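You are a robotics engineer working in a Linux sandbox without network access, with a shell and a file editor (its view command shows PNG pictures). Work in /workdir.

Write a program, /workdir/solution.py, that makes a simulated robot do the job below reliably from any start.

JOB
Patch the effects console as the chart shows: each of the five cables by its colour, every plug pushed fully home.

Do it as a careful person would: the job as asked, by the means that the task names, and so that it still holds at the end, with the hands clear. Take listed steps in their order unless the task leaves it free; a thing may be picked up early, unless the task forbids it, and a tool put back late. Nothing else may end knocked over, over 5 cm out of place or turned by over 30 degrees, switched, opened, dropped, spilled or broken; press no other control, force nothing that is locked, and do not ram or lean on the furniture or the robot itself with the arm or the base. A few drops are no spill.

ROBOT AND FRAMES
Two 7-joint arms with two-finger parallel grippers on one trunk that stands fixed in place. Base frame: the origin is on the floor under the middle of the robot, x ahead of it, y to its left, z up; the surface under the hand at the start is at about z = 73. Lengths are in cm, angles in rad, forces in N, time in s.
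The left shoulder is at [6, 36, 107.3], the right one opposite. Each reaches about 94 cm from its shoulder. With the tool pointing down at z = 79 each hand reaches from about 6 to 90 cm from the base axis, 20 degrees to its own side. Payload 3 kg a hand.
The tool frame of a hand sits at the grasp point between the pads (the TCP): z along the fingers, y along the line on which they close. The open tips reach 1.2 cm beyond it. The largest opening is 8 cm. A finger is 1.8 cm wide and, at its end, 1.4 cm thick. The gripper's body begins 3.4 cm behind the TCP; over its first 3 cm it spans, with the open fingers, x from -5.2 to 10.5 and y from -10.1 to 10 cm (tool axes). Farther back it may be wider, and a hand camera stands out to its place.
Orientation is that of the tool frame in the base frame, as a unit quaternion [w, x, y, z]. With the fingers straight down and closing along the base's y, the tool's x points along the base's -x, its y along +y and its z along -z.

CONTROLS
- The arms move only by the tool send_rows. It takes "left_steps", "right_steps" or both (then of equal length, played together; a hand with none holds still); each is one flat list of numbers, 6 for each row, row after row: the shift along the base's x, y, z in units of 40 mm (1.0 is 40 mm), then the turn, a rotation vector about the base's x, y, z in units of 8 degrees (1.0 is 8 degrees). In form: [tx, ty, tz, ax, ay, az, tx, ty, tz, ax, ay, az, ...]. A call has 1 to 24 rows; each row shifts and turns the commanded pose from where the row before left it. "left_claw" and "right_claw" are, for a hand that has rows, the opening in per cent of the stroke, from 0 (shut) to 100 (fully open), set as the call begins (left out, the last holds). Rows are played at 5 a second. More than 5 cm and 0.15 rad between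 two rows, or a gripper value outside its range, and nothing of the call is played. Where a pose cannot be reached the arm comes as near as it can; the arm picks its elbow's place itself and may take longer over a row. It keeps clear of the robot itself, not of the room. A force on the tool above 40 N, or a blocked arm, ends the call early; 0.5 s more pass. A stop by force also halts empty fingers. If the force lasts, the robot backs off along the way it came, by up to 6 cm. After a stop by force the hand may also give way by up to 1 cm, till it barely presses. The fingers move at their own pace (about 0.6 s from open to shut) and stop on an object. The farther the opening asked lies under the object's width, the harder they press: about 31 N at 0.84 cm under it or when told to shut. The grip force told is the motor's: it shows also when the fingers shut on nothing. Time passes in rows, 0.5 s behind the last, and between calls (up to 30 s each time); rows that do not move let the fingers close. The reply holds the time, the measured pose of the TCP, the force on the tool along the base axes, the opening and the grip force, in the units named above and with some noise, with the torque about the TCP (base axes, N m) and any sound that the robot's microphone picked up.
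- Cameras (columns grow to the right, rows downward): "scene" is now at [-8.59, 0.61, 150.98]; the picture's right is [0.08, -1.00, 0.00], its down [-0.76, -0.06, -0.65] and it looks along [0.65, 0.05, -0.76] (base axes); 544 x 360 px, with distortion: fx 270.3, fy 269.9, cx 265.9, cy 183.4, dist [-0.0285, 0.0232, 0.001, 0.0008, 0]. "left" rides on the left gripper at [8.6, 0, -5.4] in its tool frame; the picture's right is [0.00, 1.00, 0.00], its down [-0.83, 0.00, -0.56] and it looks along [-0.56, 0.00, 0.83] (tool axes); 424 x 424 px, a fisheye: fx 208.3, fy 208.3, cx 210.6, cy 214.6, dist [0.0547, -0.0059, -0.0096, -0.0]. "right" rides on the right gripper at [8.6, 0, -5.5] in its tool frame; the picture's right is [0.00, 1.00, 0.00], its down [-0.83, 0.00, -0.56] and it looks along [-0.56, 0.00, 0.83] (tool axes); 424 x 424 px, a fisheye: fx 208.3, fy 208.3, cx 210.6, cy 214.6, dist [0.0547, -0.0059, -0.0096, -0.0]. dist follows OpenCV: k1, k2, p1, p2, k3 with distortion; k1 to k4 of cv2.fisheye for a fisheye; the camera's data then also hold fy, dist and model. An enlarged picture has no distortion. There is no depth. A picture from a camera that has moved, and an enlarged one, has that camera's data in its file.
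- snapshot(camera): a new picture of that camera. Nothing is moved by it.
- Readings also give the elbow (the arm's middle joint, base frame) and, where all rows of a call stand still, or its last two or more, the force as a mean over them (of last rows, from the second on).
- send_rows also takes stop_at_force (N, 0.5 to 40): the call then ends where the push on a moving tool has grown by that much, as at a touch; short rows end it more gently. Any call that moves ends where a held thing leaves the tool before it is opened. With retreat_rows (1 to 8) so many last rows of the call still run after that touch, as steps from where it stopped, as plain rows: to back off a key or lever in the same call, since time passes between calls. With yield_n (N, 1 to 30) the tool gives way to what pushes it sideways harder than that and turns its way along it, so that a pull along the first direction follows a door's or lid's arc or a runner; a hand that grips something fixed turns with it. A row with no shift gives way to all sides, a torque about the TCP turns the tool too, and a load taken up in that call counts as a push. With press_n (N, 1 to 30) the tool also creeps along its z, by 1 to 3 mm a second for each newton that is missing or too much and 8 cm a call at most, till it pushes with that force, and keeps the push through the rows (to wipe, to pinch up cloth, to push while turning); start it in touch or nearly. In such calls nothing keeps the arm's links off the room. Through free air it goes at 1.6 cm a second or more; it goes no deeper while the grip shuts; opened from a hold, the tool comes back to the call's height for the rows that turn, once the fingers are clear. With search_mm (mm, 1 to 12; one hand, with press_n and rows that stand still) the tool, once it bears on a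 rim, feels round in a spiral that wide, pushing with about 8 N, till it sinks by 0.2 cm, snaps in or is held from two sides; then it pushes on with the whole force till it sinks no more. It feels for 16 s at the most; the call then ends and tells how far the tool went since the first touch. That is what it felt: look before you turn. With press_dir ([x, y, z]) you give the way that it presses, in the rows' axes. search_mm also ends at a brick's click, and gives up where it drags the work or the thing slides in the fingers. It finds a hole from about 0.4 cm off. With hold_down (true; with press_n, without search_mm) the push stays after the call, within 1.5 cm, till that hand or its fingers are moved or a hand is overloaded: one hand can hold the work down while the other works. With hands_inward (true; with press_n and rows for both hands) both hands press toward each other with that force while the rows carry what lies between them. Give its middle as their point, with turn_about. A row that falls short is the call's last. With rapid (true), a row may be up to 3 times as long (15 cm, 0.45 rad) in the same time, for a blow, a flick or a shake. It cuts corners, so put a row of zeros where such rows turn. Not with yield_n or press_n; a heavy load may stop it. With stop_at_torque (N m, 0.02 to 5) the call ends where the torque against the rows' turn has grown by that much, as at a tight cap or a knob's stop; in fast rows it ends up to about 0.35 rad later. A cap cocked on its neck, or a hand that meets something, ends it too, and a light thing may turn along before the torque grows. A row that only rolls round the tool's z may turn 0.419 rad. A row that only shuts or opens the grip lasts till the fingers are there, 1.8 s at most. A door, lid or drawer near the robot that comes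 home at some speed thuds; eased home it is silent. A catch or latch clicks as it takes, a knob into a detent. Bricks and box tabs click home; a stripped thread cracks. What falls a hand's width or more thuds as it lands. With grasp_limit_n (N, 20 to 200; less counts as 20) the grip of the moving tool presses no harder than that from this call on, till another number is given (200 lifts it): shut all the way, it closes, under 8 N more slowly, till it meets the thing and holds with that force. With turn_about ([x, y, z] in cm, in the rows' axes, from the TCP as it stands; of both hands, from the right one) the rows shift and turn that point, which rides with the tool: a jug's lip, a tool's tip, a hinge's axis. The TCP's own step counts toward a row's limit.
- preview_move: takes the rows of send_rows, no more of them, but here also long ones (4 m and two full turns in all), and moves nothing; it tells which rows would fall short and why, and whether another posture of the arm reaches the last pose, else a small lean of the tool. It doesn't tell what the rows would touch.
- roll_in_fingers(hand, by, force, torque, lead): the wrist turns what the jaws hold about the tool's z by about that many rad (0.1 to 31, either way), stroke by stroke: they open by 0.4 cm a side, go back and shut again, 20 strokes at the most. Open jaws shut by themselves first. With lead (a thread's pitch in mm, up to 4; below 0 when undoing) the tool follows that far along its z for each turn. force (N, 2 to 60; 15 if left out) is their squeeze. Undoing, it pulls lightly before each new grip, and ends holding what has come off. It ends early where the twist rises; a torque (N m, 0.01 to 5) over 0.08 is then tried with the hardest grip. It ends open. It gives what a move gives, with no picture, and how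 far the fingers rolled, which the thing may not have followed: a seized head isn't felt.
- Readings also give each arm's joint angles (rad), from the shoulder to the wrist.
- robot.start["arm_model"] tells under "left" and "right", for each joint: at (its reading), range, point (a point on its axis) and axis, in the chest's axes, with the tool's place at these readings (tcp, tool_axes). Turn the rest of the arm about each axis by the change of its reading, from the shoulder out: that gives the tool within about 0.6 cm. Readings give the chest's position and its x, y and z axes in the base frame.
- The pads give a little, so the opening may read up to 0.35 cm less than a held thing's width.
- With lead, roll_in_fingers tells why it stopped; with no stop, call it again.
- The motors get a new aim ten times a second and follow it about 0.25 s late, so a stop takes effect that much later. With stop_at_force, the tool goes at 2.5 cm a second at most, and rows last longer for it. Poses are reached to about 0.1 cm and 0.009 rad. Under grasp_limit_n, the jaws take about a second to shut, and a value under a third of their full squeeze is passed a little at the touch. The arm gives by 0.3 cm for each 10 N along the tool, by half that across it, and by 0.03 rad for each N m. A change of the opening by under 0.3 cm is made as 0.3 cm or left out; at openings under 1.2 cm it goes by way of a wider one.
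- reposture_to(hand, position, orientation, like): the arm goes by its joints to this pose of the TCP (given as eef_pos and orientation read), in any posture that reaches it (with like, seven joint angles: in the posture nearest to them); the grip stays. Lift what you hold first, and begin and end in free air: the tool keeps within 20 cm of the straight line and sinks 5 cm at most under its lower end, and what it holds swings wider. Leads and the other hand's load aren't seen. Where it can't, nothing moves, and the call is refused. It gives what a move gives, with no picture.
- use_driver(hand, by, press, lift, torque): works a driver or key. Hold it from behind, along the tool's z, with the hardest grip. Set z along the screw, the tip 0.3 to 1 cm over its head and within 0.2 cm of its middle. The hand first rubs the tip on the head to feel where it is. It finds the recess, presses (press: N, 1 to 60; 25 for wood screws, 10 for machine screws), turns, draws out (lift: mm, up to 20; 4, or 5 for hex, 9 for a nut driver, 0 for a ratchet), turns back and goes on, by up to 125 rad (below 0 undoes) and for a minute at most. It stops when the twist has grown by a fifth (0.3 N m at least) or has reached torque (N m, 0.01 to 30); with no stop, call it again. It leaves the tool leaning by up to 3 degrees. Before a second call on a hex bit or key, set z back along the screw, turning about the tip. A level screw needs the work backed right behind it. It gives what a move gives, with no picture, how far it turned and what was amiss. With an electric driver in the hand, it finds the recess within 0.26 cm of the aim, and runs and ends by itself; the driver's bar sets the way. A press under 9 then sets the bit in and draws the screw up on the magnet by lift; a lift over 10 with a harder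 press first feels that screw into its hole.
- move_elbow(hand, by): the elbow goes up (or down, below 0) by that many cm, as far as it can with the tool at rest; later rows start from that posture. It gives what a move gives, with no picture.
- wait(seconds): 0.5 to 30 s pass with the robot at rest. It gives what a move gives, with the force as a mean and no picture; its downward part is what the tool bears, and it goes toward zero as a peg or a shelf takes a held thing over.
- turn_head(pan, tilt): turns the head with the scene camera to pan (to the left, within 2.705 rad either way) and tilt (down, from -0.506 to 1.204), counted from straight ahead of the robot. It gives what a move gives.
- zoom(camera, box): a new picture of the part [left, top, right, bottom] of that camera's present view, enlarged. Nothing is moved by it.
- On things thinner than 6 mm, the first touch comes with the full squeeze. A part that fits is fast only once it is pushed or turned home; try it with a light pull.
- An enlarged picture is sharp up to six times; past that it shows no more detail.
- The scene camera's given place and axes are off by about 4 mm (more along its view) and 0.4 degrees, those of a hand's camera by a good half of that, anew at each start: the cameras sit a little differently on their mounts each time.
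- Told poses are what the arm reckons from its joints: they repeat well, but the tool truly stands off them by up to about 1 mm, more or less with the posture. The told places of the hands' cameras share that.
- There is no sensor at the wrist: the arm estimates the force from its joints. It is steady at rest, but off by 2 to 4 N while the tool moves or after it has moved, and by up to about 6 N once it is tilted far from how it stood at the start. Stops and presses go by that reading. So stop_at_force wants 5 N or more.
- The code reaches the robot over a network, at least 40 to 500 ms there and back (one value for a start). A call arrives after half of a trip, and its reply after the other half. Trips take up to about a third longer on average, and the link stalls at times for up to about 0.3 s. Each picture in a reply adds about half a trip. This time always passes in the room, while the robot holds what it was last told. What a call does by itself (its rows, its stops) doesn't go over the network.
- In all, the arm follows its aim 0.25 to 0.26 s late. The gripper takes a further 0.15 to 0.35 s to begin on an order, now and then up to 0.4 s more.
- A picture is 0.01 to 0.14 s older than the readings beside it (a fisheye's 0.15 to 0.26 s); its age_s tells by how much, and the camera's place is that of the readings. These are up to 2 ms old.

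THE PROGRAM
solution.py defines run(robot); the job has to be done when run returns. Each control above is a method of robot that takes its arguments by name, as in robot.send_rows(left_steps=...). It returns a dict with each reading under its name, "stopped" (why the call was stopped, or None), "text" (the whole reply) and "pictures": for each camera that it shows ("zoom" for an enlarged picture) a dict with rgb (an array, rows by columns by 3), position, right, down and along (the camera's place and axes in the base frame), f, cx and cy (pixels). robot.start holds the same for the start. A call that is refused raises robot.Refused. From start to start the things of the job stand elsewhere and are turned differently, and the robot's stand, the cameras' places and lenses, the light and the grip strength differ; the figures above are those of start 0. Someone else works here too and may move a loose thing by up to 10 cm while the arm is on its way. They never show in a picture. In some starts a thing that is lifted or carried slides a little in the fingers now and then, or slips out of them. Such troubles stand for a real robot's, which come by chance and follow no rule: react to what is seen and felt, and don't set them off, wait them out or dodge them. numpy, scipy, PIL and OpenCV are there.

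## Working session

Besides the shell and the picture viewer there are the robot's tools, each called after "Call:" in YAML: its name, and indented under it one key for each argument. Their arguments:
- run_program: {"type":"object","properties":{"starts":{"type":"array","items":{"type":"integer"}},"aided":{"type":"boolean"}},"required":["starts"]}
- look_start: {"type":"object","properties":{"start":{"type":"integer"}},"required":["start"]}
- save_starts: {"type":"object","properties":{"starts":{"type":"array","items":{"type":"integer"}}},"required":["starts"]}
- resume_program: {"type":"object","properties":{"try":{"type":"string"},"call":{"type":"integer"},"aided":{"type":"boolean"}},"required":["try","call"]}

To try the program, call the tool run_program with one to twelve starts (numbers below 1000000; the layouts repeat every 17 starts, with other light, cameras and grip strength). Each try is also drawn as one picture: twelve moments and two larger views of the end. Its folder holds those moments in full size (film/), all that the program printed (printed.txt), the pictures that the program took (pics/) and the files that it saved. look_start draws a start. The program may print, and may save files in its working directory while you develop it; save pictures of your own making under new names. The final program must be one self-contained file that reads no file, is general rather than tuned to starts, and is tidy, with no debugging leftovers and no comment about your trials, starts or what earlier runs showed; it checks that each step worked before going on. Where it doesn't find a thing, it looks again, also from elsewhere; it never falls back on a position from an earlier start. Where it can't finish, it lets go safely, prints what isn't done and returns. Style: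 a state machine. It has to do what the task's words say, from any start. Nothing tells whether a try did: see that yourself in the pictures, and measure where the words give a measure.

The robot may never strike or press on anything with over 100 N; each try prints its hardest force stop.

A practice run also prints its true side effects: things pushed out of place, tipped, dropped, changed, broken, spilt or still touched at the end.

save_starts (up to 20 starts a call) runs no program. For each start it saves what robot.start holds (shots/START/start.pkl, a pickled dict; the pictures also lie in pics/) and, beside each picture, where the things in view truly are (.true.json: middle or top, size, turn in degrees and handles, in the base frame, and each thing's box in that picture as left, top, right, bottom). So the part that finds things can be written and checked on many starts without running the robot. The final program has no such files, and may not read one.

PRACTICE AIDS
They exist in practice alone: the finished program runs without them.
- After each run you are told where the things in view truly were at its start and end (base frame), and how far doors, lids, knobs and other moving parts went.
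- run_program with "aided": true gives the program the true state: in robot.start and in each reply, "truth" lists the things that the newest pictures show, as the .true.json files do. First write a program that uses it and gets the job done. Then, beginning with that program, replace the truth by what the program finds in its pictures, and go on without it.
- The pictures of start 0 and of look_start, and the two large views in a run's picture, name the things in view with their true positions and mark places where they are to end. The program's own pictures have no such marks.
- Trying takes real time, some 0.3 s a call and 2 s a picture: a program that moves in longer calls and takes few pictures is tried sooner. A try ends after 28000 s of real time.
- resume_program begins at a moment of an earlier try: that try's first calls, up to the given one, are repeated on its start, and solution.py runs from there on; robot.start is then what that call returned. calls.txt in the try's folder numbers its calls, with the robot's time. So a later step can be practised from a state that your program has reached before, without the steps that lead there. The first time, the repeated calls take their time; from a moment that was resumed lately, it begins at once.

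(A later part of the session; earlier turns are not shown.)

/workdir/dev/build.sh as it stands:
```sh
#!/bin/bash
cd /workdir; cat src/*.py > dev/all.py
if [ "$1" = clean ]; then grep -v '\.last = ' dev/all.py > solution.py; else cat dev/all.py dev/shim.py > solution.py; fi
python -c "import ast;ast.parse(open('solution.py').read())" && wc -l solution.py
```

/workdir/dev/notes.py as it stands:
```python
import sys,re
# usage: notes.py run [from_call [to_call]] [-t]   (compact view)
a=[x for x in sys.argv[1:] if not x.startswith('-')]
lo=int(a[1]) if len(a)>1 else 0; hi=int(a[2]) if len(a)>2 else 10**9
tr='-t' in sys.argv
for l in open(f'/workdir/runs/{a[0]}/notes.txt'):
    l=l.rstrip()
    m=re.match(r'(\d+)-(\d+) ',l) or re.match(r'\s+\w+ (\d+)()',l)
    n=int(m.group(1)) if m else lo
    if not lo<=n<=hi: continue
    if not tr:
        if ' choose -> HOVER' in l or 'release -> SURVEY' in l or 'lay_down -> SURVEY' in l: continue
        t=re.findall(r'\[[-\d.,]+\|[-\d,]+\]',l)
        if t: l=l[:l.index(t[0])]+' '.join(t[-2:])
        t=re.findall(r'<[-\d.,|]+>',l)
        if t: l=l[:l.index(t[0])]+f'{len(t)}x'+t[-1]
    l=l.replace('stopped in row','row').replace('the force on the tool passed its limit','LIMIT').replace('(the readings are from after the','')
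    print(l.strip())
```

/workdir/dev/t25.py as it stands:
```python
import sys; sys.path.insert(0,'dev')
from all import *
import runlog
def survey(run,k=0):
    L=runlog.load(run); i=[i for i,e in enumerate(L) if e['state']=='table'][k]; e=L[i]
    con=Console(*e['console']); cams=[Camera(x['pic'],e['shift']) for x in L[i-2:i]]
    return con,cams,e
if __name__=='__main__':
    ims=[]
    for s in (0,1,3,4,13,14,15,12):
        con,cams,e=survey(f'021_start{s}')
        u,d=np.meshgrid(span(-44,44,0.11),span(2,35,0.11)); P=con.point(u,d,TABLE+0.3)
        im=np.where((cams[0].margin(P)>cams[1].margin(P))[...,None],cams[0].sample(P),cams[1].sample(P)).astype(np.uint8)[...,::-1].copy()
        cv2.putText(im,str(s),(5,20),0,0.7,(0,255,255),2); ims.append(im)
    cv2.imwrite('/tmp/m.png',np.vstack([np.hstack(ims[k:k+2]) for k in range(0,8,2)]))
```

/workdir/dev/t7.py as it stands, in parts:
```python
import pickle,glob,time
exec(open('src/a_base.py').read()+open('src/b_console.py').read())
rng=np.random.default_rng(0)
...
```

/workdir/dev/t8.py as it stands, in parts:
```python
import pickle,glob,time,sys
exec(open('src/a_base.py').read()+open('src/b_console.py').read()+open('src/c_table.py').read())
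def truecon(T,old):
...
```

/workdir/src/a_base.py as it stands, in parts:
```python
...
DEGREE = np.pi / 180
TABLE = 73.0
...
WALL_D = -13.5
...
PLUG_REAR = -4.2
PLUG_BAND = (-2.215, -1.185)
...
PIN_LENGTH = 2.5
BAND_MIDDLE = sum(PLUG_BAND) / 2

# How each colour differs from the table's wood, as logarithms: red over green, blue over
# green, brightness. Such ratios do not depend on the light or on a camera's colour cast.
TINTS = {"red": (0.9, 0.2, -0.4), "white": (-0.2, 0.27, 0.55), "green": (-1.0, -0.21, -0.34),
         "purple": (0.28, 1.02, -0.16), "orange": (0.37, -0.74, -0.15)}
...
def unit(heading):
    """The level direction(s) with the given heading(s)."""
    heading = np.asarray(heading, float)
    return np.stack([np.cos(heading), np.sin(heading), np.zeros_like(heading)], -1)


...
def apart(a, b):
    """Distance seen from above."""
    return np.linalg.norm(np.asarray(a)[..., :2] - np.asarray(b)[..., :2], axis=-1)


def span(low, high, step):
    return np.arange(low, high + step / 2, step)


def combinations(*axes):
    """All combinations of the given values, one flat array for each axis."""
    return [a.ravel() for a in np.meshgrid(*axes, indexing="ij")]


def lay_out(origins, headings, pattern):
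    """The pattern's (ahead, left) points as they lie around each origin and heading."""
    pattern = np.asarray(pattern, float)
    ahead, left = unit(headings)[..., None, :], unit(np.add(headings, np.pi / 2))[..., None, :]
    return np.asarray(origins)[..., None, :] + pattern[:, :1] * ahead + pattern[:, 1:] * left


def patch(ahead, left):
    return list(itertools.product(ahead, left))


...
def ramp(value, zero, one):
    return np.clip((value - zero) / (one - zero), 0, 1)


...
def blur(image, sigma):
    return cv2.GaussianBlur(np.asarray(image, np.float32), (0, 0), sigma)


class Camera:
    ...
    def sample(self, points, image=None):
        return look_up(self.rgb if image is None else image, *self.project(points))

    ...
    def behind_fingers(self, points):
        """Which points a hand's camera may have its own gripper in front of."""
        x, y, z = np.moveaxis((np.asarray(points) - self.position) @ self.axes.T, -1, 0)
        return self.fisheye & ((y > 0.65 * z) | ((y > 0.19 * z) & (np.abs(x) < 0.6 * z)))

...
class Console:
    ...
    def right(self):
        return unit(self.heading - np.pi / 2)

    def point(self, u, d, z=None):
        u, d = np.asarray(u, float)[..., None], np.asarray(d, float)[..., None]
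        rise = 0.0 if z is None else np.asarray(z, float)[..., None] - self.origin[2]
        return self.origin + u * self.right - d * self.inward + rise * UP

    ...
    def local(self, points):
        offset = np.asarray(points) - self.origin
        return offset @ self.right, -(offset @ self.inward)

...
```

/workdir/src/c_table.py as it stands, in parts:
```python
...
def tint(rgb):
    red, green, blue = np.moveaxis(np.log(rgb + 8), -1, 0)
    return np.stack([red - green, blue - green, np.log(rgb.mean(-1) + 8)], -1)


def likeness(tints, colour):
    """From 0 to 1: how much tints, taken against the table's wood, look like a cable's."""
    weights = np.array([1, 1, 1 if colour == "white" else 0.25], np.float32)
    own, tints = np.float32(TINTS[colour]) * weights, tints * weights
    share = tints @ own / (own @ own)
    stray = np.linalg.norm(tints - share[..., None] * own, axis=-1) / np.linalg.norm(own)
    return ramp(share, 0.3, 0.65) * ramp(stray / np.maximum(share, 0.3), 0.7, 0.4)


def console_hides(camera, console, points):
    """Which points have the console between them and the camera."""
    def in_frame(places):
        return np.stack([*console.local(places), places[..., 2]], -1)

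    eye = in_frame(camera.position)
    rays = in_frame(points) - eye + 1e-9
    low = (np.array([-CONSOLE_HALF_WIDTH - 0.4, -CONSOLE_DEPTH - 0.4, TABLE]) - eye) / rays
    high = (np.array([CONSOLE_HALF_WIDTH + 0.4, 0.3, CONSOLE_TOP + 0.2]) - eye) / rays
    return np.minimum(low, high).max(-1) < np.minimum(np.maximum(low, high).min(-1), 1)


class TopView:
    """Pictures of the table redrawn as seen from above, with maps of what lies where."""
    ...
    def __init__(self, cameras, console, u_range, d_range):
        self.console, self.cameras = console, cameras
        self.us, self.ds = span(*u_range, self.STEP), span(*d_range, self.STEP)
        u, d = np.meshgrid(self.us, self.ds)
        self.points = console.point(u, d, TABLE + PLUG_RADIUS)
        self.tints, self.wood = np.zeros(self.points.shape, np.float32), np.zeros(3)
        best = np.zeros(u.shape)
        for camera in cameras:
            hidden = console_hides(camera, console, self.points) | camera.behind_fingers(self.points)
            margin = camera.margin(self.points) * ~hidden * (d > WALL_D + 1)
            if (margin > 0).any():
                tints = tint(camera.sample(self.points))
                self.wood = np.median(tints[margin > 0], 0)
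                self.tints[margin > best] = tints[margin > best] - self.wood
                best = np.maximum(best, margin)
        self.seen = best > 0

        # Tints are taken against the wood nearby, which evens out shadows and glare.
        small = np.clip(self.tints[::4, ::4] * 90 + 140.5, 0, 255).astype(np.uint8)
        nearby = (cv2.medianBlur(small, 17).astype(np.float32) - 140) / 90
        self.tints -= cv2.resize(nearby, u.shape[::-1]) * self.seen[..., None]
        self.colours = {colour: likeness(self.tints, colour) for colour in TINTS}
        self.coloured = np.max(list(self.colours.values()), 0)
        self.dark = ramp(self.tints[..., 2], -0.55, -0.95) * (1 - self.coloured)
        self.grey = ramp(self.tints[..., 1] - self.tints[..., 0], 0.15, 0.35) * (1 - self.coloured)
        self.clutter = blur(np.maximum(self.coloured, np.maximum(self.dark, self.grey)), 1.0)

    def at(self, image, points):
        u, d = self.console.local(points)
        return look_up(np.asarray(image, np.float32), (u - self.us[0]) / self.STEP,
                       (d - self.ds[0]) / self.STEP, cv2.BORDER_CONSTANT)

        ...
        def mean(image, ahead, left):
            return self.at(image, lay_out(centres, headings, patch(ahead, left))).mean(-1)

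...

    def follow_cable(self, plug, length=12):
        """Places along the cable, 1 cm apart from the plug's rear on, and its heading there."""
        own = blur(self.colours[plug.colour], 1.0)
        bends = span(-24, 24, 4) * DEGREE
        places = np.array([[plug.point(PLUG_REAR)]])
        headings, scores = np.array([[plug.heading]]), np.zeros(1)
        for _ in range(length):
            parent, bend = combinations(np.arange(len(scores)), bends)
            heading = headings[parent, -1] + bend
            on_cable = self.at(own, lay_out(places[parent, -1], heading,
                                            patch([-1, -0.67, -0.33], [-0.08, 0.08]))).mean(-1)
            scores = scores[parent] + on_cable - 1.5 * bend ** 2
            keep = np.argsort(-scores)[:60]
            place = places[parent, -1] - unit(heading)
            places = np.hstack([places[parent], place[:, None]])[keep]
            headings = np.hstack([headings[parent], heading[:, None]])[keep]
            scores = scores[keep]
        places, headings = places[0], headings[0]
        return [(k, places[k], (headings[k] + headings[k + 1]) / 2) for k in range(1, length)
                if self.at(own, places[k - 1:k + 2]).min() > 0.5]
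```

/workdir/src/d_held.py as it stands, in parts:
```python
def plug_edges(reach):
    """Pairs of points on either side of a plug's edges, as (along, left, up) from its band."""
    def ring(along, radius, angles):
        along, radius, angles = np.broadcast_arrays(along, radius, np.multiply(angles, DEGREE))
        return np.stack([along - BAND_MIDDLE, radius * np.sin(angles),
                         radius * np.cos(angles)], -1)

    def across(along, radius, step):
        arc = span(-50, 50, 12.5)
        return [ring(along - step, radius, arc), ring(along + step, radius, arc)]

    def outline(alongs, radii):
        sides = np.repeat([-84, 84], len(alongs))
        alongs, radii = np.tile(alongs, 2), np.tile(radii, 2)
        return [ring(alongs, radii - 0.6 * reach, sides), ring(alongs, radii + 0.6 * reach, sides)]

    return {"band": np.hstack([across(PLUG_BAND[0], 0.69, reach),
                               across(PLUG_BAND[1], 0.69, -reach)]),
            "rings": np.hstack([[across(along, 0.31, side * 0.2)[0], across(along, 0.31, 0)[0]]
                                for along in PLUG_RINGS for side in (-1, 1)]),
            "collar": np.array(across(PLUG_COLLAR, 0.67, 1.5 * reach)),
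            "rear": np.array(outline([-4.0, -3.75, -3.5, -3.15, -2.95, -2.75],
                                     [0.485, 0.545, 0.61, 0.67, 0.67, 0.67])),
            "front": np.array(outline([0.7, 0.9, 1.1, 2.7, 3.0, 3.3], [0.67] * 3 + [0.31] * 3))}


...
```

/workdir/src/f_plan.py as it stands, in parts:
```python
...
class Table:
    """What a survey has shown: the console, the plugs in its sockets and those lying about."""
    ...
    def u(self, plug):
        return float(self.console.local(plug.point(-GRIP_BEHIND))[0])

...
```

View /tmp/m.png

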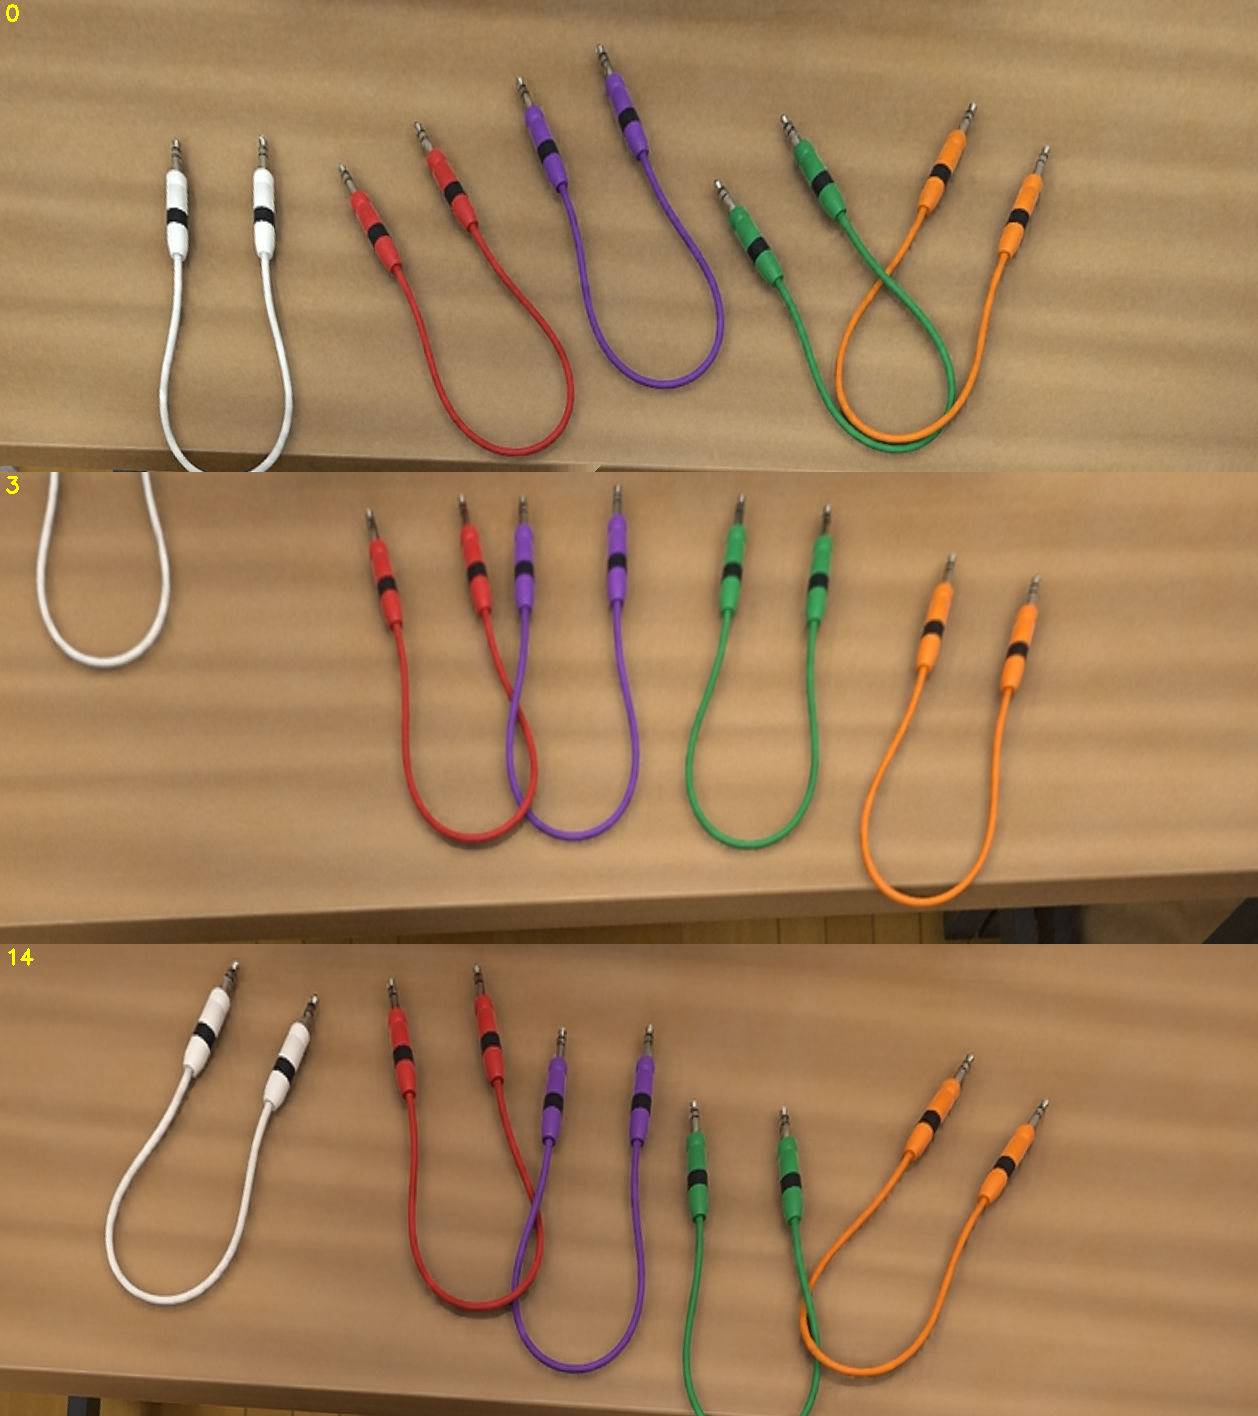

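```bash
cd /workdir; mkdir -p dev/old/v2; cp src/* dev/old/v2/; python - <<'EOF'
import re
p='src/c_table.py'; s=open(p).read()
old=s[s.index('def likeness('):s.index('def console_hides(')]
new='''def expected_tint(colour, wood):
    """A colour's tint against the given wood, in a picture that may be overexposed."""
    red, blue, brightness = np.moveaxis(np.exp(wood + np.float32(TINTS[colour])), -1, 0)
    rgb = np.stack([red, np.ones_like(red), blue], -1)
    return tint(np.minimum(rgb * (brightness / rgb.mean(-1))[..., None] - 8, 255)) - wood


def likeness(tints, colour, wood):
    """From 0 to 1: how much tints, taken against the wood's, look like a cable's."""
    weights = np.array([1, 1, 1 if colour == "white" else 0.25], np.float32)
    own, tints = expected_tint(colour, wood) * weights, tints * weights
    strength = np.maximum(np.linalg.norm(own, axis=-1), 0.15)
    share = np.sum(tints * own, -1) / strength ** 2
    stray = np.linalg.norm(tints - share[..., None] * own, axis=-1) / strength
    return ramp(share, 0.3, 0.65) * ramp(stray / np.maximum(share, 0.3), 0.7, 0.4)


'''
s=s.replace(old,new)
old=s[s.index('        self.tints, self.wood = np.zeros('):s.index('        self.coloured = ')]
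new='''        tints, wood = np.zeros((2, *self.points.shape), np.float32)
        best, self.wood = np.zeros(u.shape), np.zeros(3)
        for camera in cameras:
            hidden = console_hides(camera, console, self.points) | (d < WALL_D + 1)
            margin = camera.margin(self.points) * ~(hidden | camera.behind_fingers(self.points))
            if (margin > 0).any():
                own = tint(camera.sample(self.points))
                self.wood = np.median(own[margin > 0], 0)
                tints[margin > best] = own[margin > best] - self.wood
                wood[margin > best] = self.wood
                best = np.maximum(best, margin)
        self.seen = best > 0

        # Tints are taken against the wood nearby, which evens out shadows and glare.
        small = np.clip(tints[::4, ::4] * 90 + 140.5, 0, 255).astype(np.uint8)
        nearby = (cv2.medianBlur(small, 17).astype(np.float32) - 140) / 90
        nearby = cv2.resize(nearby, u.shape[::-1]) * self.seen[..., None]
        self.tints = tints - nearby
        self.colours = {colour: likeness(self.tints, colour, wood + nearby) for colour in TINTS}
'''
s=s.replace(old,new)
old=s[s.index('    def follow_cable('):s.index('def plug_edges(')]
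new='''    def follow_cable(self, plug, length):
        """Places along the plug's cable from its rear on, 1 cm apart, also under other cables."""
        own = blur(np.maximum(self.colours[plug.colour], 0.4 * self.coloured), 1.0)
        places = np.array([[plug.point(PLUG_REAR)]])
        headings, bends, scores = np.array([plug.heading]), np.zeros(1), np.zeros(1)
        for _ in range(length):
            parent, bend = combinations(np.arange(len(scores)), span(-28, 28, 4) * DEGREE)
            heading = headings[parent] + bend
            on_cable = self.at(own, lay_out(places[parent, -1], heading,
                                            patch([-1, -0.67, -0.33], [-0.08, 0.08]))).mean(-1)
            scores = scores[parent] + on_cable - 0.5 * bend ** 2 - 2 * (bend - bends[parent]) ** 2
            place = places[parent, -1] - unit(heading)
            order = np.argsort(-scores)
            cells = np.round(np.c_[place[:, :2] / 0.08, heading / (5 * DEGREE)])[order]
            keep = order[np.sort(np.unique(cells, axis=0, return_index=True)[1])[:120]]
            places = np.hstack([places[parent], place[:, None]])[keep]
            headings, bends, scores = heading[keep], bend[keep], scores[keep]
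        return places[0]

    def twist(self, plugs, others):
        """By how many half turns two cables, each given by its left and right plug, are wound
        round each other. Positive ones are undone by lifting a plug over to the right.
        """
        def stretches(ends):
            for way, plug in zip((1, -1), ends):
                places = self.follow_cable(plug, CABLE_LENGTH // 2 + 2)
                for start, end in zip(places, places[1:]):
                    yield (start, end - start) if way > 0 else (end, start - end)

        on_top = blur(self.colours[plugs[0].colour] - self.colours[others[0].colour], 1.0)
        crossings, total = [], 0
        for (a, along_a), (b, along_b) in itertools.product(stretches(plugs), stretches(others)):
            sine = np.cross(along_a, along_b)[2] + 1e-9
            if apart(a, b) > 2 or not all(0 <= np.cross(b - a, along)[2] / sine < 1
                                          for along in (along_a, along_b)):
                continue
            place = a + along_a * np.cross(b - a, along_b)[2] / sine
            lead = self.at(on_top, place[None])[0]
            if abs(lead) > 0.15 and all(apart(place, other) > 0.7 for other in crossings):
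                crossings.append(place)
                total += int(np.sign(lead * sine))
        self.last = crossings
        return total


'''
s=s.replace(old,new)
open(p,'w').write(s)
p='src/a_base.py'; s=open(p).read()
s=s.replace("BAND_MIDDLE = sum(PLUG_BAND) / 2\n","BAND_MIDDLE = sum(PLUG_BAND) / 2\nCABLE_LENGTH = 33\n")
open(p,'w').write(s)
EOF
bash dev/build.sh
cat > dev/t27.py <<'EOF'
import sys,time; sys.path.insert(0,'dev')
from t25 import *
ims=[]
for s in sys.argv[1:]:
    run,k=(s.split(':')+['0'])[:2]
    con,cams,e=survey(run if '_' in run else f'021_start{run}',int(k))
    t0=time.time(); v=TopView(cams,con,(-56,56),(-12,38)); t=Table(v,e['chart'],e['seats']); t1=time.time()
    st=0.1; u,d=np.meshgrid(span(-46,46,st),span(2,37,st)); P=con.point(u,d,TABLE+0.68)
    im=np.where((cams[0].margin(P)>cams[1].margin(P))[...,None],cams[0].sample(P),cams[1].sample(P)).astype(np.uint8)[...,::-1].copy()
    px=lambda p:tuple(int(round(x)) for x in ((con.local(p)[0]+46)/st,(con.local(p)[1]-2)/st))
    loose=sorted([p for p in t.plugs.values() if len(p)==2],key=lambda p:t.u(p[0])+t.u(p[1])); out=[]
    for a,b in itertools.combinations(loose,2):
        tw=v.twist(a,b)
        if v.last: out.append((a[0].colour,b[0].colour,tw,len(v.last)))
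        for c in v.last: cv2.circle(im,px(c),7,(255,255,0),1)
    for P in t.plugs.values():
        for p in P:
            for q in v.follow_cable(p,18): cv2.circle(im,px(q),1,(0,0,0),-1)
    print(s,out,[len(p) for p in t.plugs.values()],round(t1-t0,1),round(time.time()-t1,1))
    cv2.putText(im,str(s),(5,20),0,0.7,(0,255,255),2); ims.append(im)
if len(ims)%2: ims.append(ims[0]*0)
cv2.imwrite('/tmp/m.png',np.vstack([np.hstack(ims[k:k+2]) for k in range(0,min(len(ims),8),2)]))
EOF
python dev/t27.py 0 3 14 1 4 13 15 12 6 10 16 27
```

```text
1631 solution.pyTraceback (most recent call last):
  File "<stdin>", line 45, in <module>
ValueError: substring not found
Traceback (most recent call last):
  File "/workdir/dev/t27.py", line 13, in <module>
    tw=v.twist(a,b)
       ^^^^^^^
AttributeError: 'TopView' object has no attribute 'twist'
```

View /tmp/m.png

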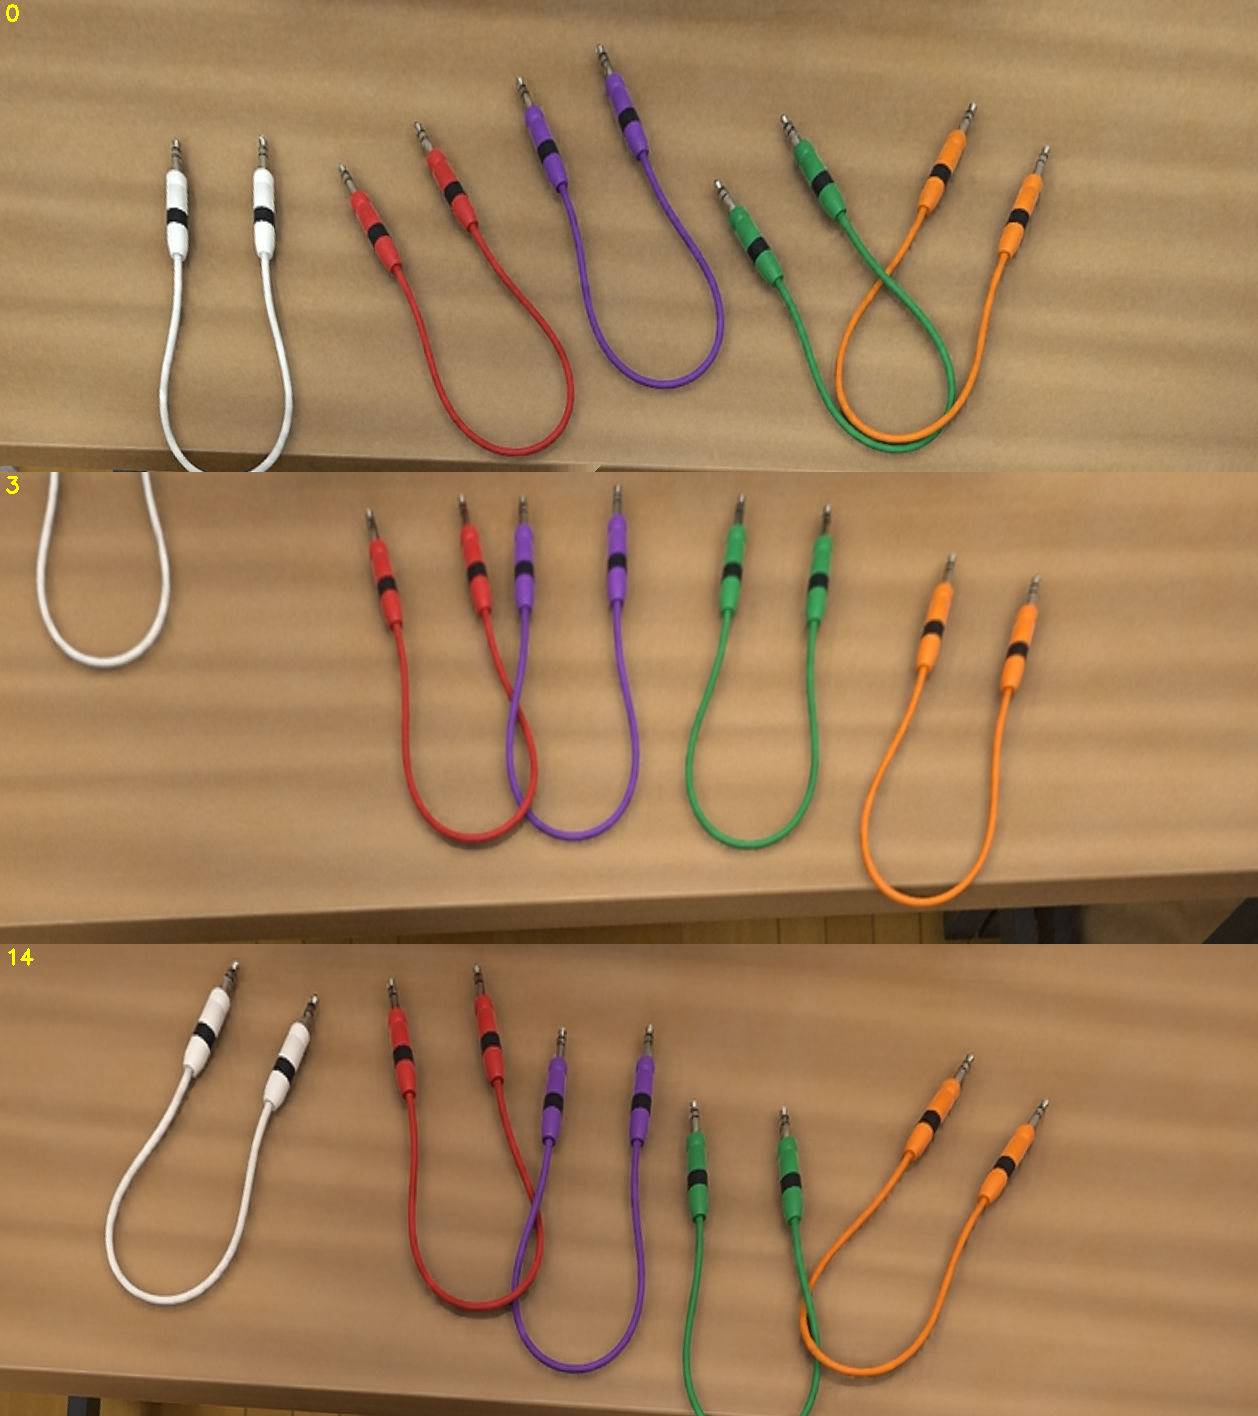

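```bash
cd /workdir; python - <<'EOF'
import re
p='src/c_table.py'; s=open(p).read()
old=s[s.index('def likeness('):s.index('def console_hides(')]
new='''def expected_tint(colour, wood):
    """A colour's tint against the given wood, in a picture that may be overexposed."""
    red, blue, brightness = np.moveaxis(np.exp(wood + np.float32(TINTS[colour])), -1, 0)
    rgb = np.stack([red, np.ones_like(red), blue], -1)
    return tint(np.minimum(rgb * (brightness / rgb.mean(-1))[..., None] - 8, 255)) - wood


def likeness(tints, colour, wood):
    """From 0 to 1: how much tints, taken against the wood's, look like a cable's."""
    weights = np.array([1, 1, 1 if colour == "white" else 0.25], np.float32)
    own, tints = expected_tint(colour, wood) * weights, tints * weights
    strength = np.maximum(np.linalg.norm(own, axis=-1), 0.15)
    share = np.sum(tints * own, -1) / strength ** 2
    stray = np.linalg.norm(tints - share[..., None] * own, axis=-1) / strength
    return ramp(share, 0.3, 0.65) * ramp(stray / np.maximum(share, 0.3), 0.7, 0.4)


'''
s=s.replace(old,new)
old=s[s.index('        self.tints, self.wood = np.zeros('):s.index('        self.coloured = ')]
new='''        tints, wood = np.zeros((2, *self.points.shape), np.float32)
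        best, self.wood = np.zeros(u.shape), np.zeros(3)
        for camera in cameras:
            hidden = console_hides(camera, console, self.points) | (d < WALL_D + 1)
            margin = camera.margin(self.points) * ~(hidden | camera.behind_fingers(self.points))
            if (margin > 0).any():
                own = tint(camera.sample(self.points))
                self.wood = np.median(own[margin > 0], 0)
                tints[margin > best] = own[margin > best] - self.wood
                wood[margin > best] = self.wood
                best = np.maximum(best, margin)
        self.seen = best > 0

        # Tints are taken against the wood nearby, which evens out shadows and glare.
        small = np.clip(tints[::4, ::4] * 90 + 140.5, 0, 255).astype(np.uint8)
        nearby = (cv2.medianBlur(small, 17).astype(np.float32) - 140) / 90
        nearby = cv2.resize(nearby, u.shape[::-1]) * self.seen[..., None]
        self.tints = tints - nearby
        self.colours = {colour: likeness(self.tints, colour, wood + nearby) for colour in TINTS}
'''
s=s.replace(old,new)
old=s[s.index('    def follow_cable('):]
new='''    def follow_cable(self, plug, length):
        """Places along the plug's cable from its rear on, 1 cm apart, also under other cables."""
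        own = blur(np.maximum(self.colours[plug.colour], 0.4 * self.coloured), 1.0)
        places = np.array([[plug.point(PLUG_REAR)]])
        headings, bends, scores = np.array([plug.heading]), np.zeros(1), np.zeros(1)
        for _ in range(length):
            parent, bend = combinations(np.arange(len(scores)), span(-28, 28, 4) * DEGREE)
            heading = headings[parent] + bend
            on_cable = self.at(own, lay_out(places[parent, -1], heading,
                                            patch([-1, -0.67, -0.33], [-0.08, 0.08]))).mean(-1)
            scores = scores[parent] + on_cable - 0.5 * bend ** 2 - 2 * (bend - bends[parent]) ** 2
            place = places[parent, -1] - unit(heading)
            order = np.argsort(-scores)
            cells = np.round(np.c_[place[:, :2] / 0.08, heading / (5 * DEGREE)])[order]
            keep = order[np.sort(np.unique(cells, axis=0, return_index=True)[1])[:120]]
            places = np.hstack([places[parent], place[:, None]])[keep]
            headings, bends, scores = heading[keep], bend[keep], scores[keep]
        return places[0]

    def twist(self, plugs, others):
        """By how many half turns two cables, each given by its left and right plug, are wound
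        round each other. Positive ones are undone by lifting a plug over to the right.
        """
        def stretches(ends):
            for way, plug in zip((1, -1), ends):
                places = self.follow_cable(plug, CABLE_LENGTH // 2 + 2)
                for start, end in zip(places, places[1:]):
                    yield (start, end - start) if way > 0 else (end, start - end)

        on_top = blur(self.colours[plugs[0].colour] - self.colours[others[0].colour], 1.0)
        crossings, total = [], 0
        for (a, along_a), (b, along_b) in itertools.product(stretches(plugs), stretches(others)):
            if apart(a, b) > 2:
                continue
            sine = np.cross(along_a, along_b)[2] + 1e-9
            shares = np.cross(b - a, [along_b, along_a])[:, 2] / sine
            place = a + shares[0] * along_a
            lead = self.at(on_top, place[None])[0]
            if (np.abs(shares - 0.5).max() <= 0.5 and abs(lead) > 0.15
                    and all(apart(place, other) > 0.7 for other in crossings)):
                crossings.append(place)
                total += int(np.sign(lead * sine))
        self.last = crossings
        return total


'''
s=s.replace(old,new)
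open(p,'w').write(s)
p='src/a_base.py'; s=open(p).read()
s=s.replace("BAND_MIDDLE = sum(PLUG_BAND) / 2\n","BAND_MIDDLE = sum(PLUG_BAND) / 2\nCABLE_LENGTH = 33\n")
open(p,'w').write(s)
EOF
bash dev/build.sh
python dev/t27.py 0 3 14 1 4 13 15 12 6 10 16 27
```

```text
1666 solution.py
0 [('green', 'orange', 2, 2)] [2, 2, 2, 2, 2] 0.8 2.5
3 [('red', 'purple', -2, 2)] [2, 2, 2, 2, 2] 0.7 2.2
14 [('red', 'purple', -2, 2), ('green', 'orange', 2, 2)] [2, 2, 2, 2, 2] 0.7 2.3
1 [('purple', 'green', 0, 2)] [2, 2, 2, 2, 2] 0.7 2.3
4 [('purple', 'green', 0, 2)] [2, 2, 2, 2, 2] 0.7 2.2
13 [('white', 'red', -1, 1), ('green', 'orange', 0, 2)] [2, 2, 2, 2, 2] 0.7 2.2
15 [('purple', 'green', 0, 2)] [2, 2, 2, 2, 2] 0.8 2.4
12 [] [2, 2, 2, 2, 2] 0.8 2.4
6 [] [2, 2, 2, 2, 2] 0.7 2.3
10 [] [2, 2, 2, 2, 2] 0.7 2.2
16 [] [2, 2, 2, 2, 2] 0.8 2.4
27 [] [2, 2, 2, 2, 2] 0.8 2.3
```

View /tmp/m.png

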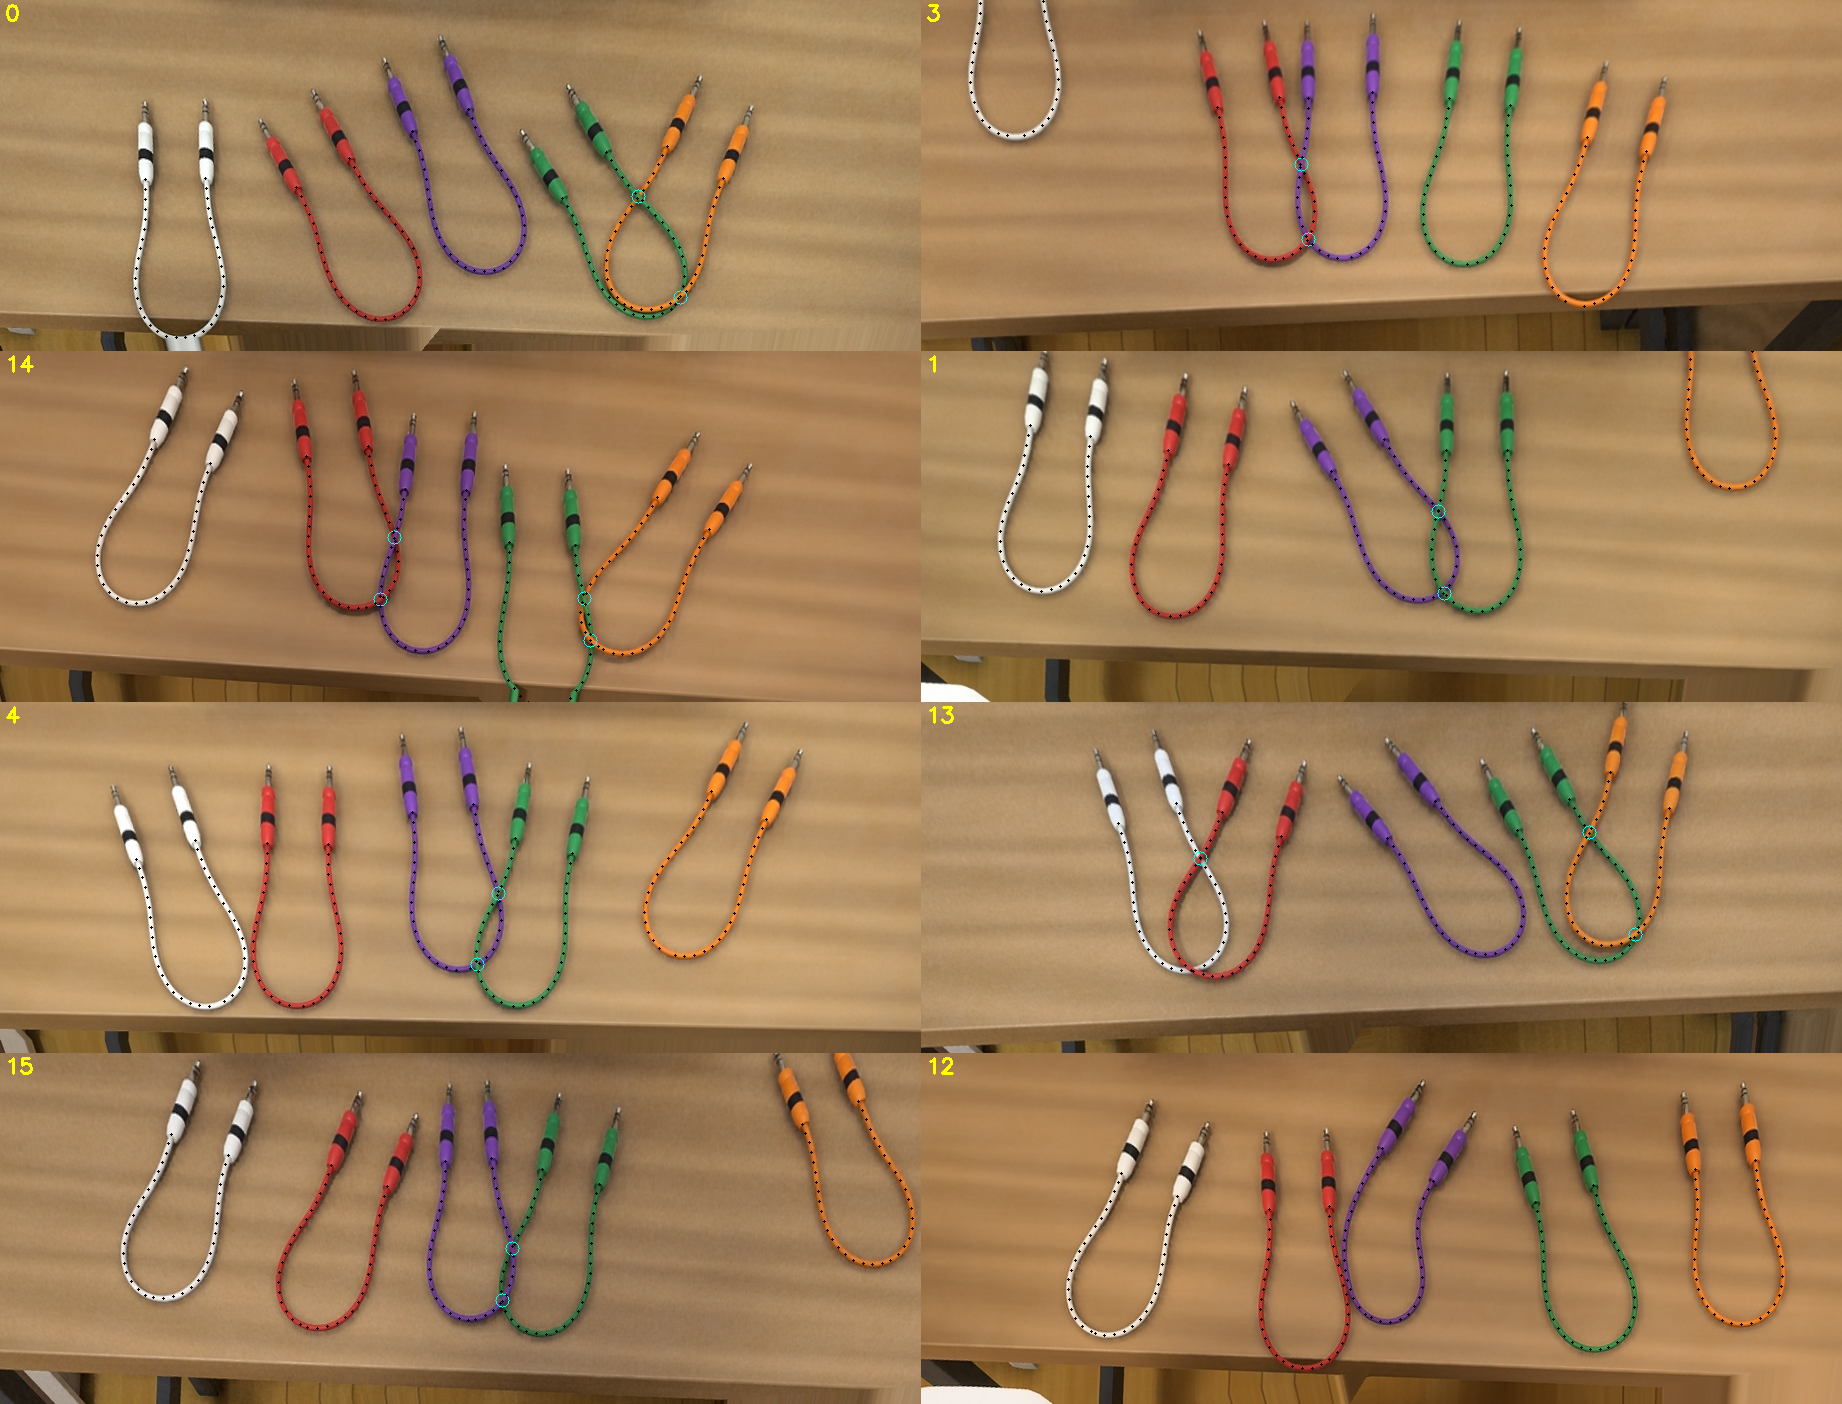

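```bash
cd /workdir; python - <<'EOF'
p='src/c_table.py'; s=open(p).read()
old=s[s.index('    def twist('):]
new='''    def whole_cable(self, plugs):
        """Places along a cable from its one plug to the other."""
        there, back = (self.follow_cable(plug, CABLE_LENGTH // 2 + 5) for plug in plugs)
        i, j = combinations(np.arange(len(there)), np.arange(len(back)))
        joint = np.argmin(apart(there[i], back[j]) + 0.3 * np.abs(i + j - CABLE_LENGTH))
        return np.vstack([there[:i[joint]], back[j[joint]::-1]])

    def twist(self, left, right, paths):
        """By how many half turns two cables are wound round each other.

        Their paths go from the left plug to the right one. A positive twist is undone by lifting
        a plug over to the right.
        """
        on_top = blur(self.colours[left] - self.colours[right], 1.0)
        starts, steps = paths[left][:-1, None], np.diff(paths[left], axis=0)[:, None]
        offsets, other_steps = paths[right][:-1] - starts, np.diff(paths[right], axis=0)
        sines = np.cross(steps, other_steps)[..., 2] + 1e-9
        share, other_share = (np.cross(offsets, s)[..., 2] / sines for s in (other_steps, steps))
        crossing = np.maximum(np.abs(share - 0.5), np.abs(other_share - 0.5)) < 0.5
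        leads = self.at(on_top, starts + np.clip(share, 0, 1)[..., None] * steps)
        self.last = list((starts + share[..., None] * steps)[crossing])
        return int(np.sign(leads * sines)[crossing].sum())


'''
s=s.replace(old,new); open(p,'w').write(s)
p='src/a_base.py'; s=open(p).read()
s=s.replace("CABLE_LENGTH = 33","CABLE_LENGTH = 37"); open(p,'w').write(s)
p='dev/t27.py'; s=open(p).read()
s=s.replace("    for a,b in itertools","    paths={p[0].colour:v.whole_cable(p) for p in loose}; print([round(np.linalg.norm(np.diff(p,axis=0),axis=1).sum(),1) for p in paths.values()])\n    for a,b in itertools").replace("v.twist(a,b)","v.twist(a[0].colour,b[0].colour,paths)")
s=s.replace("""    for P in t.plugs.values():
        for p in P:
            for q in v.follow_cable(p,18): cv2""","""    for P in paths.values():
            for q in P: cv2""")
open(p,'w').write(s)
EOF
bash dev/build.sh
python dev/t27.py 0 3 14 1 4 13 15 12 6 10 16 27; for r in 017_start8 017_start1; do python dev/notes.py $r -t | grep -E "enter -> (ENTER|EXC|LAY)" | head -4 | cut -c1-700; done
```

```text
1663 solution.py
[np.float64(36.8), np.float64(37.0), np.float64(36.9), np.float64(36.6), np.float64(36.8)]
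0 [('green', 'orange', 2, 2)] [2, 2, 2, 2, 2] 0.8 0.6
[np.float64(37.7), np.float64(36.9), np.float64(37.4), np.float64(37.5), np.float64(37.9)]
3 [('red', 'purple', -2, 2)] [2, 2, 2, 2, 2] 0.7 0.6
[np.float64(37.0), np.float64(36.8), np.float64(37.4), np.float64(39.1), np.float64(36.6)]
14 [('red', 'purple', -2, 2), ('green', 'orange', 2, 2)] [2, 2, 2, 2, 2] 0.7 0.6
[np.float64(37.1), np.float64(37.2), np.float64(37.1), np.float64(37.0), np.float64(37.6)]
1 [('purple', 'green', 0, 2)] [2, 2, 2, 2, 2] 0.7 0.7
[np.float64(37.5), np.float64(37.4), np.float64(37.4), np.float64(37.3), np.float64(37.7)]
4 [('purple', 'green', 0, 2)] [2, 2, 2, 2, 2] 0.6 0.5
[np.float64(37.4), np.float64(37.0), np.float64(36.9), np.float64(37.0), np.float64(36.9)]
13 [('white', 'red', 0, 2), ('green', 'orange', 0, 2)] [2, 2, 2, 2, 2] 0.6 0.6
[np.float64(36.8), np.float64(36.7), np.float64(36.7), np.float64(37.0), np.float64(36.8)]
15 [('purple', 'green', 0, 2)] [2, 2, 2, 2, 2] 0.8 0.6
[np.float64(36.4), np.float64(36.9), np.float64(36.6), np.float64(36.8), np.float64(37.0)]
12 [] [2, 2, 2, 2, 2] 0.7 0.6
[np.float64(36.2), np.float64(36.4), np.float64(36.3), np.float64(36.0), np.float64(37.2)]
6 [] [2, 2, 2, 2, 2] 0.7 0.6
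[np.float64(35.8), np.float64(36.5), np.float64(36.1), np.float64(36.4), np.float64(36.6)]
10 [] [2, 2, 2, 2, 2] 0.7 0.6
[np.float64(36.9), np.float64(36.6), np.float64(36.5), np.float64(36.3), np.float64(36.9)]
16 [] [2, 2, 2, 2, 2] 0.6 0.6
[np.float64(36.1), np.float64(36.9), np.float64(36.5), np.float64(36.7), np.float64(36.9)]
27 [] [2, 2, 2, 2, 2] 0.7 0.6
104-119 t256 enter -> ENTER  [-3.07,-0.07,0.03|0,2,-0] [-2.80,-0.02,0.02|1,-3,-0] [-2.49,-0.03,0.05|2,-1,-0] [-2.22,-0.03,0.03|2,-2,1] [-2.02,-0.04,0.06|1,-3,1] [-1.84,-0.02,0.03|5,-4,1] [-1.75,-0.06,0.02|11,-1,1] [-1.65,-0.06,0.03|11,-0,1] [-1.64,-0.06,0.03|14,0,2] [-1.63,-0.06,0.04|17,1,3] [-1.62,-0.06,0.04|20,1,4] [-1.47,-0.05,0.05|6,-2,-1] [-2.88,-0.08,0.23|1,-1,0]
179-192 t378 enter -> ENTER  [-3.00,-0.02,-0.00|1,2,-0] [-2.74,0.02,0.05|-0,-1,0] [-2.52,-0.02,0.03|1,-1,1] [-2.18,-0.05,0.02|1,-1,2] [-1.96,-0.04,-0.02|2,-0,0] [-1.89,-0.06,-0.03|7,1,1] [-1.86,-0.07,-0.03|14,2,4] [-1.84,-0.07,-0.02|16,2,3] [-1.83,-0.06,-0.03|19,3,4] [-1.77,-0.05,-0.03|6,-3,-0] [-2.68,0.14,0.11|-1,-1,0]
343-358 t684 enter -> ENTER  [-3.00,0.10,0.04|1,-0,0] [-2.73,0.07,-0.05|0,0,0] [-2.49,0.00,0.00|-1,-0,0] [-2.23,0.03,0.05|-0,1,1] [-1.93,0.04,0.01|-1,-0,1] [-1.78,0.04,-0.04|3,-1,3] [-1.73,0.03,-0.07|8,-2,4] [-1.70,0.03,-0.07|9,-2,3] [-1.67,0.03,-0.09|11,-2,4] [-1.59,0.02,-0.06|13,-2,3] [-1.58,0.02,-0.06|18,-3,5] [-1.55,0.02,-0.05|7,-1,0] [-2.67,-0.05,0.19|-1,-0,1]
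359-373 t705 enter -> ENTER  [-2.99,0.02,0.18|-1,-1,0] [-2.73,0.03,0.18|0,0,0] [-2.51,-0.02,0.16|-0,0,0] [-2.24,-0.00,0.20|-1,0,1] [-2.03,-0.01,0.12|-0,1,-1] [-1.93,-0.00,0.09|4,1,-2] [-1.53,0.01,0.17|1,2,-2] [-1.40,0.03,0.17|6,2,-1] [-1.40,0.04,0.17|16,0,2] [-1.36,0.06,0.17|19,-0,2] [-1.36,0.06,0.17|9,2,-2] [-1.94,0.08,0.31|-24,8,-10]
540-550 t946 enter -> ENTER  [-2.99,0.02,-0.02|-2,-1,2] [-2.76,-0.02,0.03|3,-1,2] [-2.54,-0.10,0.09|3,-2,2] [-2.24,-0.08,-0.02|1,-4,0] [-2.17,-0.08,-0.04|6,-5,0] [-2.16,-0.09,-0.04|14,-3,2] [-2.16,-0.09,-0.04|8,-3,1] [-2.73,-0.13,0.00|-3,-0,-0]
551-559 t957 enter -> ENTER  [-3.04,0.06,0.16|-0,2,-2] [-2.75,0.04,0.08|1,0,0] [-2.52,-0.06,0.15|3,-2,0] [-2.50,-0.06,0.13|10,-2,3] [-2.33,-0.07,0.15|-1,-2,-1] [-3.13,-0.07,0.13|-3,-1,-0]
560-569 t970 enter -> ENTER  [-2.97,0.01,-0.10|-1,-2,0] [-2.80,0.04,-0.10|1,1,1] [-2.57,-0.01,-0.12|3,1,1] [-2.28,0.00,-0.08|1,1,1] [-2.26,0.00,-0.08|9,1,4] [-2.26,0.00,-0.08|6,1,3] [-2.90,-0.03,-0.14|-1,2,1]
570-584 t989 enter -> ENTER  [-3.05,0.10,0.03|1,2,0] [-2.78,0.09,0.05|1,-1,-0] [-2.54,0.06,0.06|2,-3,1] [-2.29,0.03,0.02|2,-5,1] [-2.10,0.04,0.02|3,-5,-0] [-2.01,0.01,0.01|10,-5,1] [-2.01,0.01,0.01|13,-5,2] [-1.91,0.01,0.05|14,-3,3] [-1.82,0.01,0.05|16,-3,3] [-1.82,0.01,0.05|18,-4,4] [-1.80,-0.02,0.06|10,-1,-1] [-2.77,-0.12,0.14|0,-3,-0]
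```

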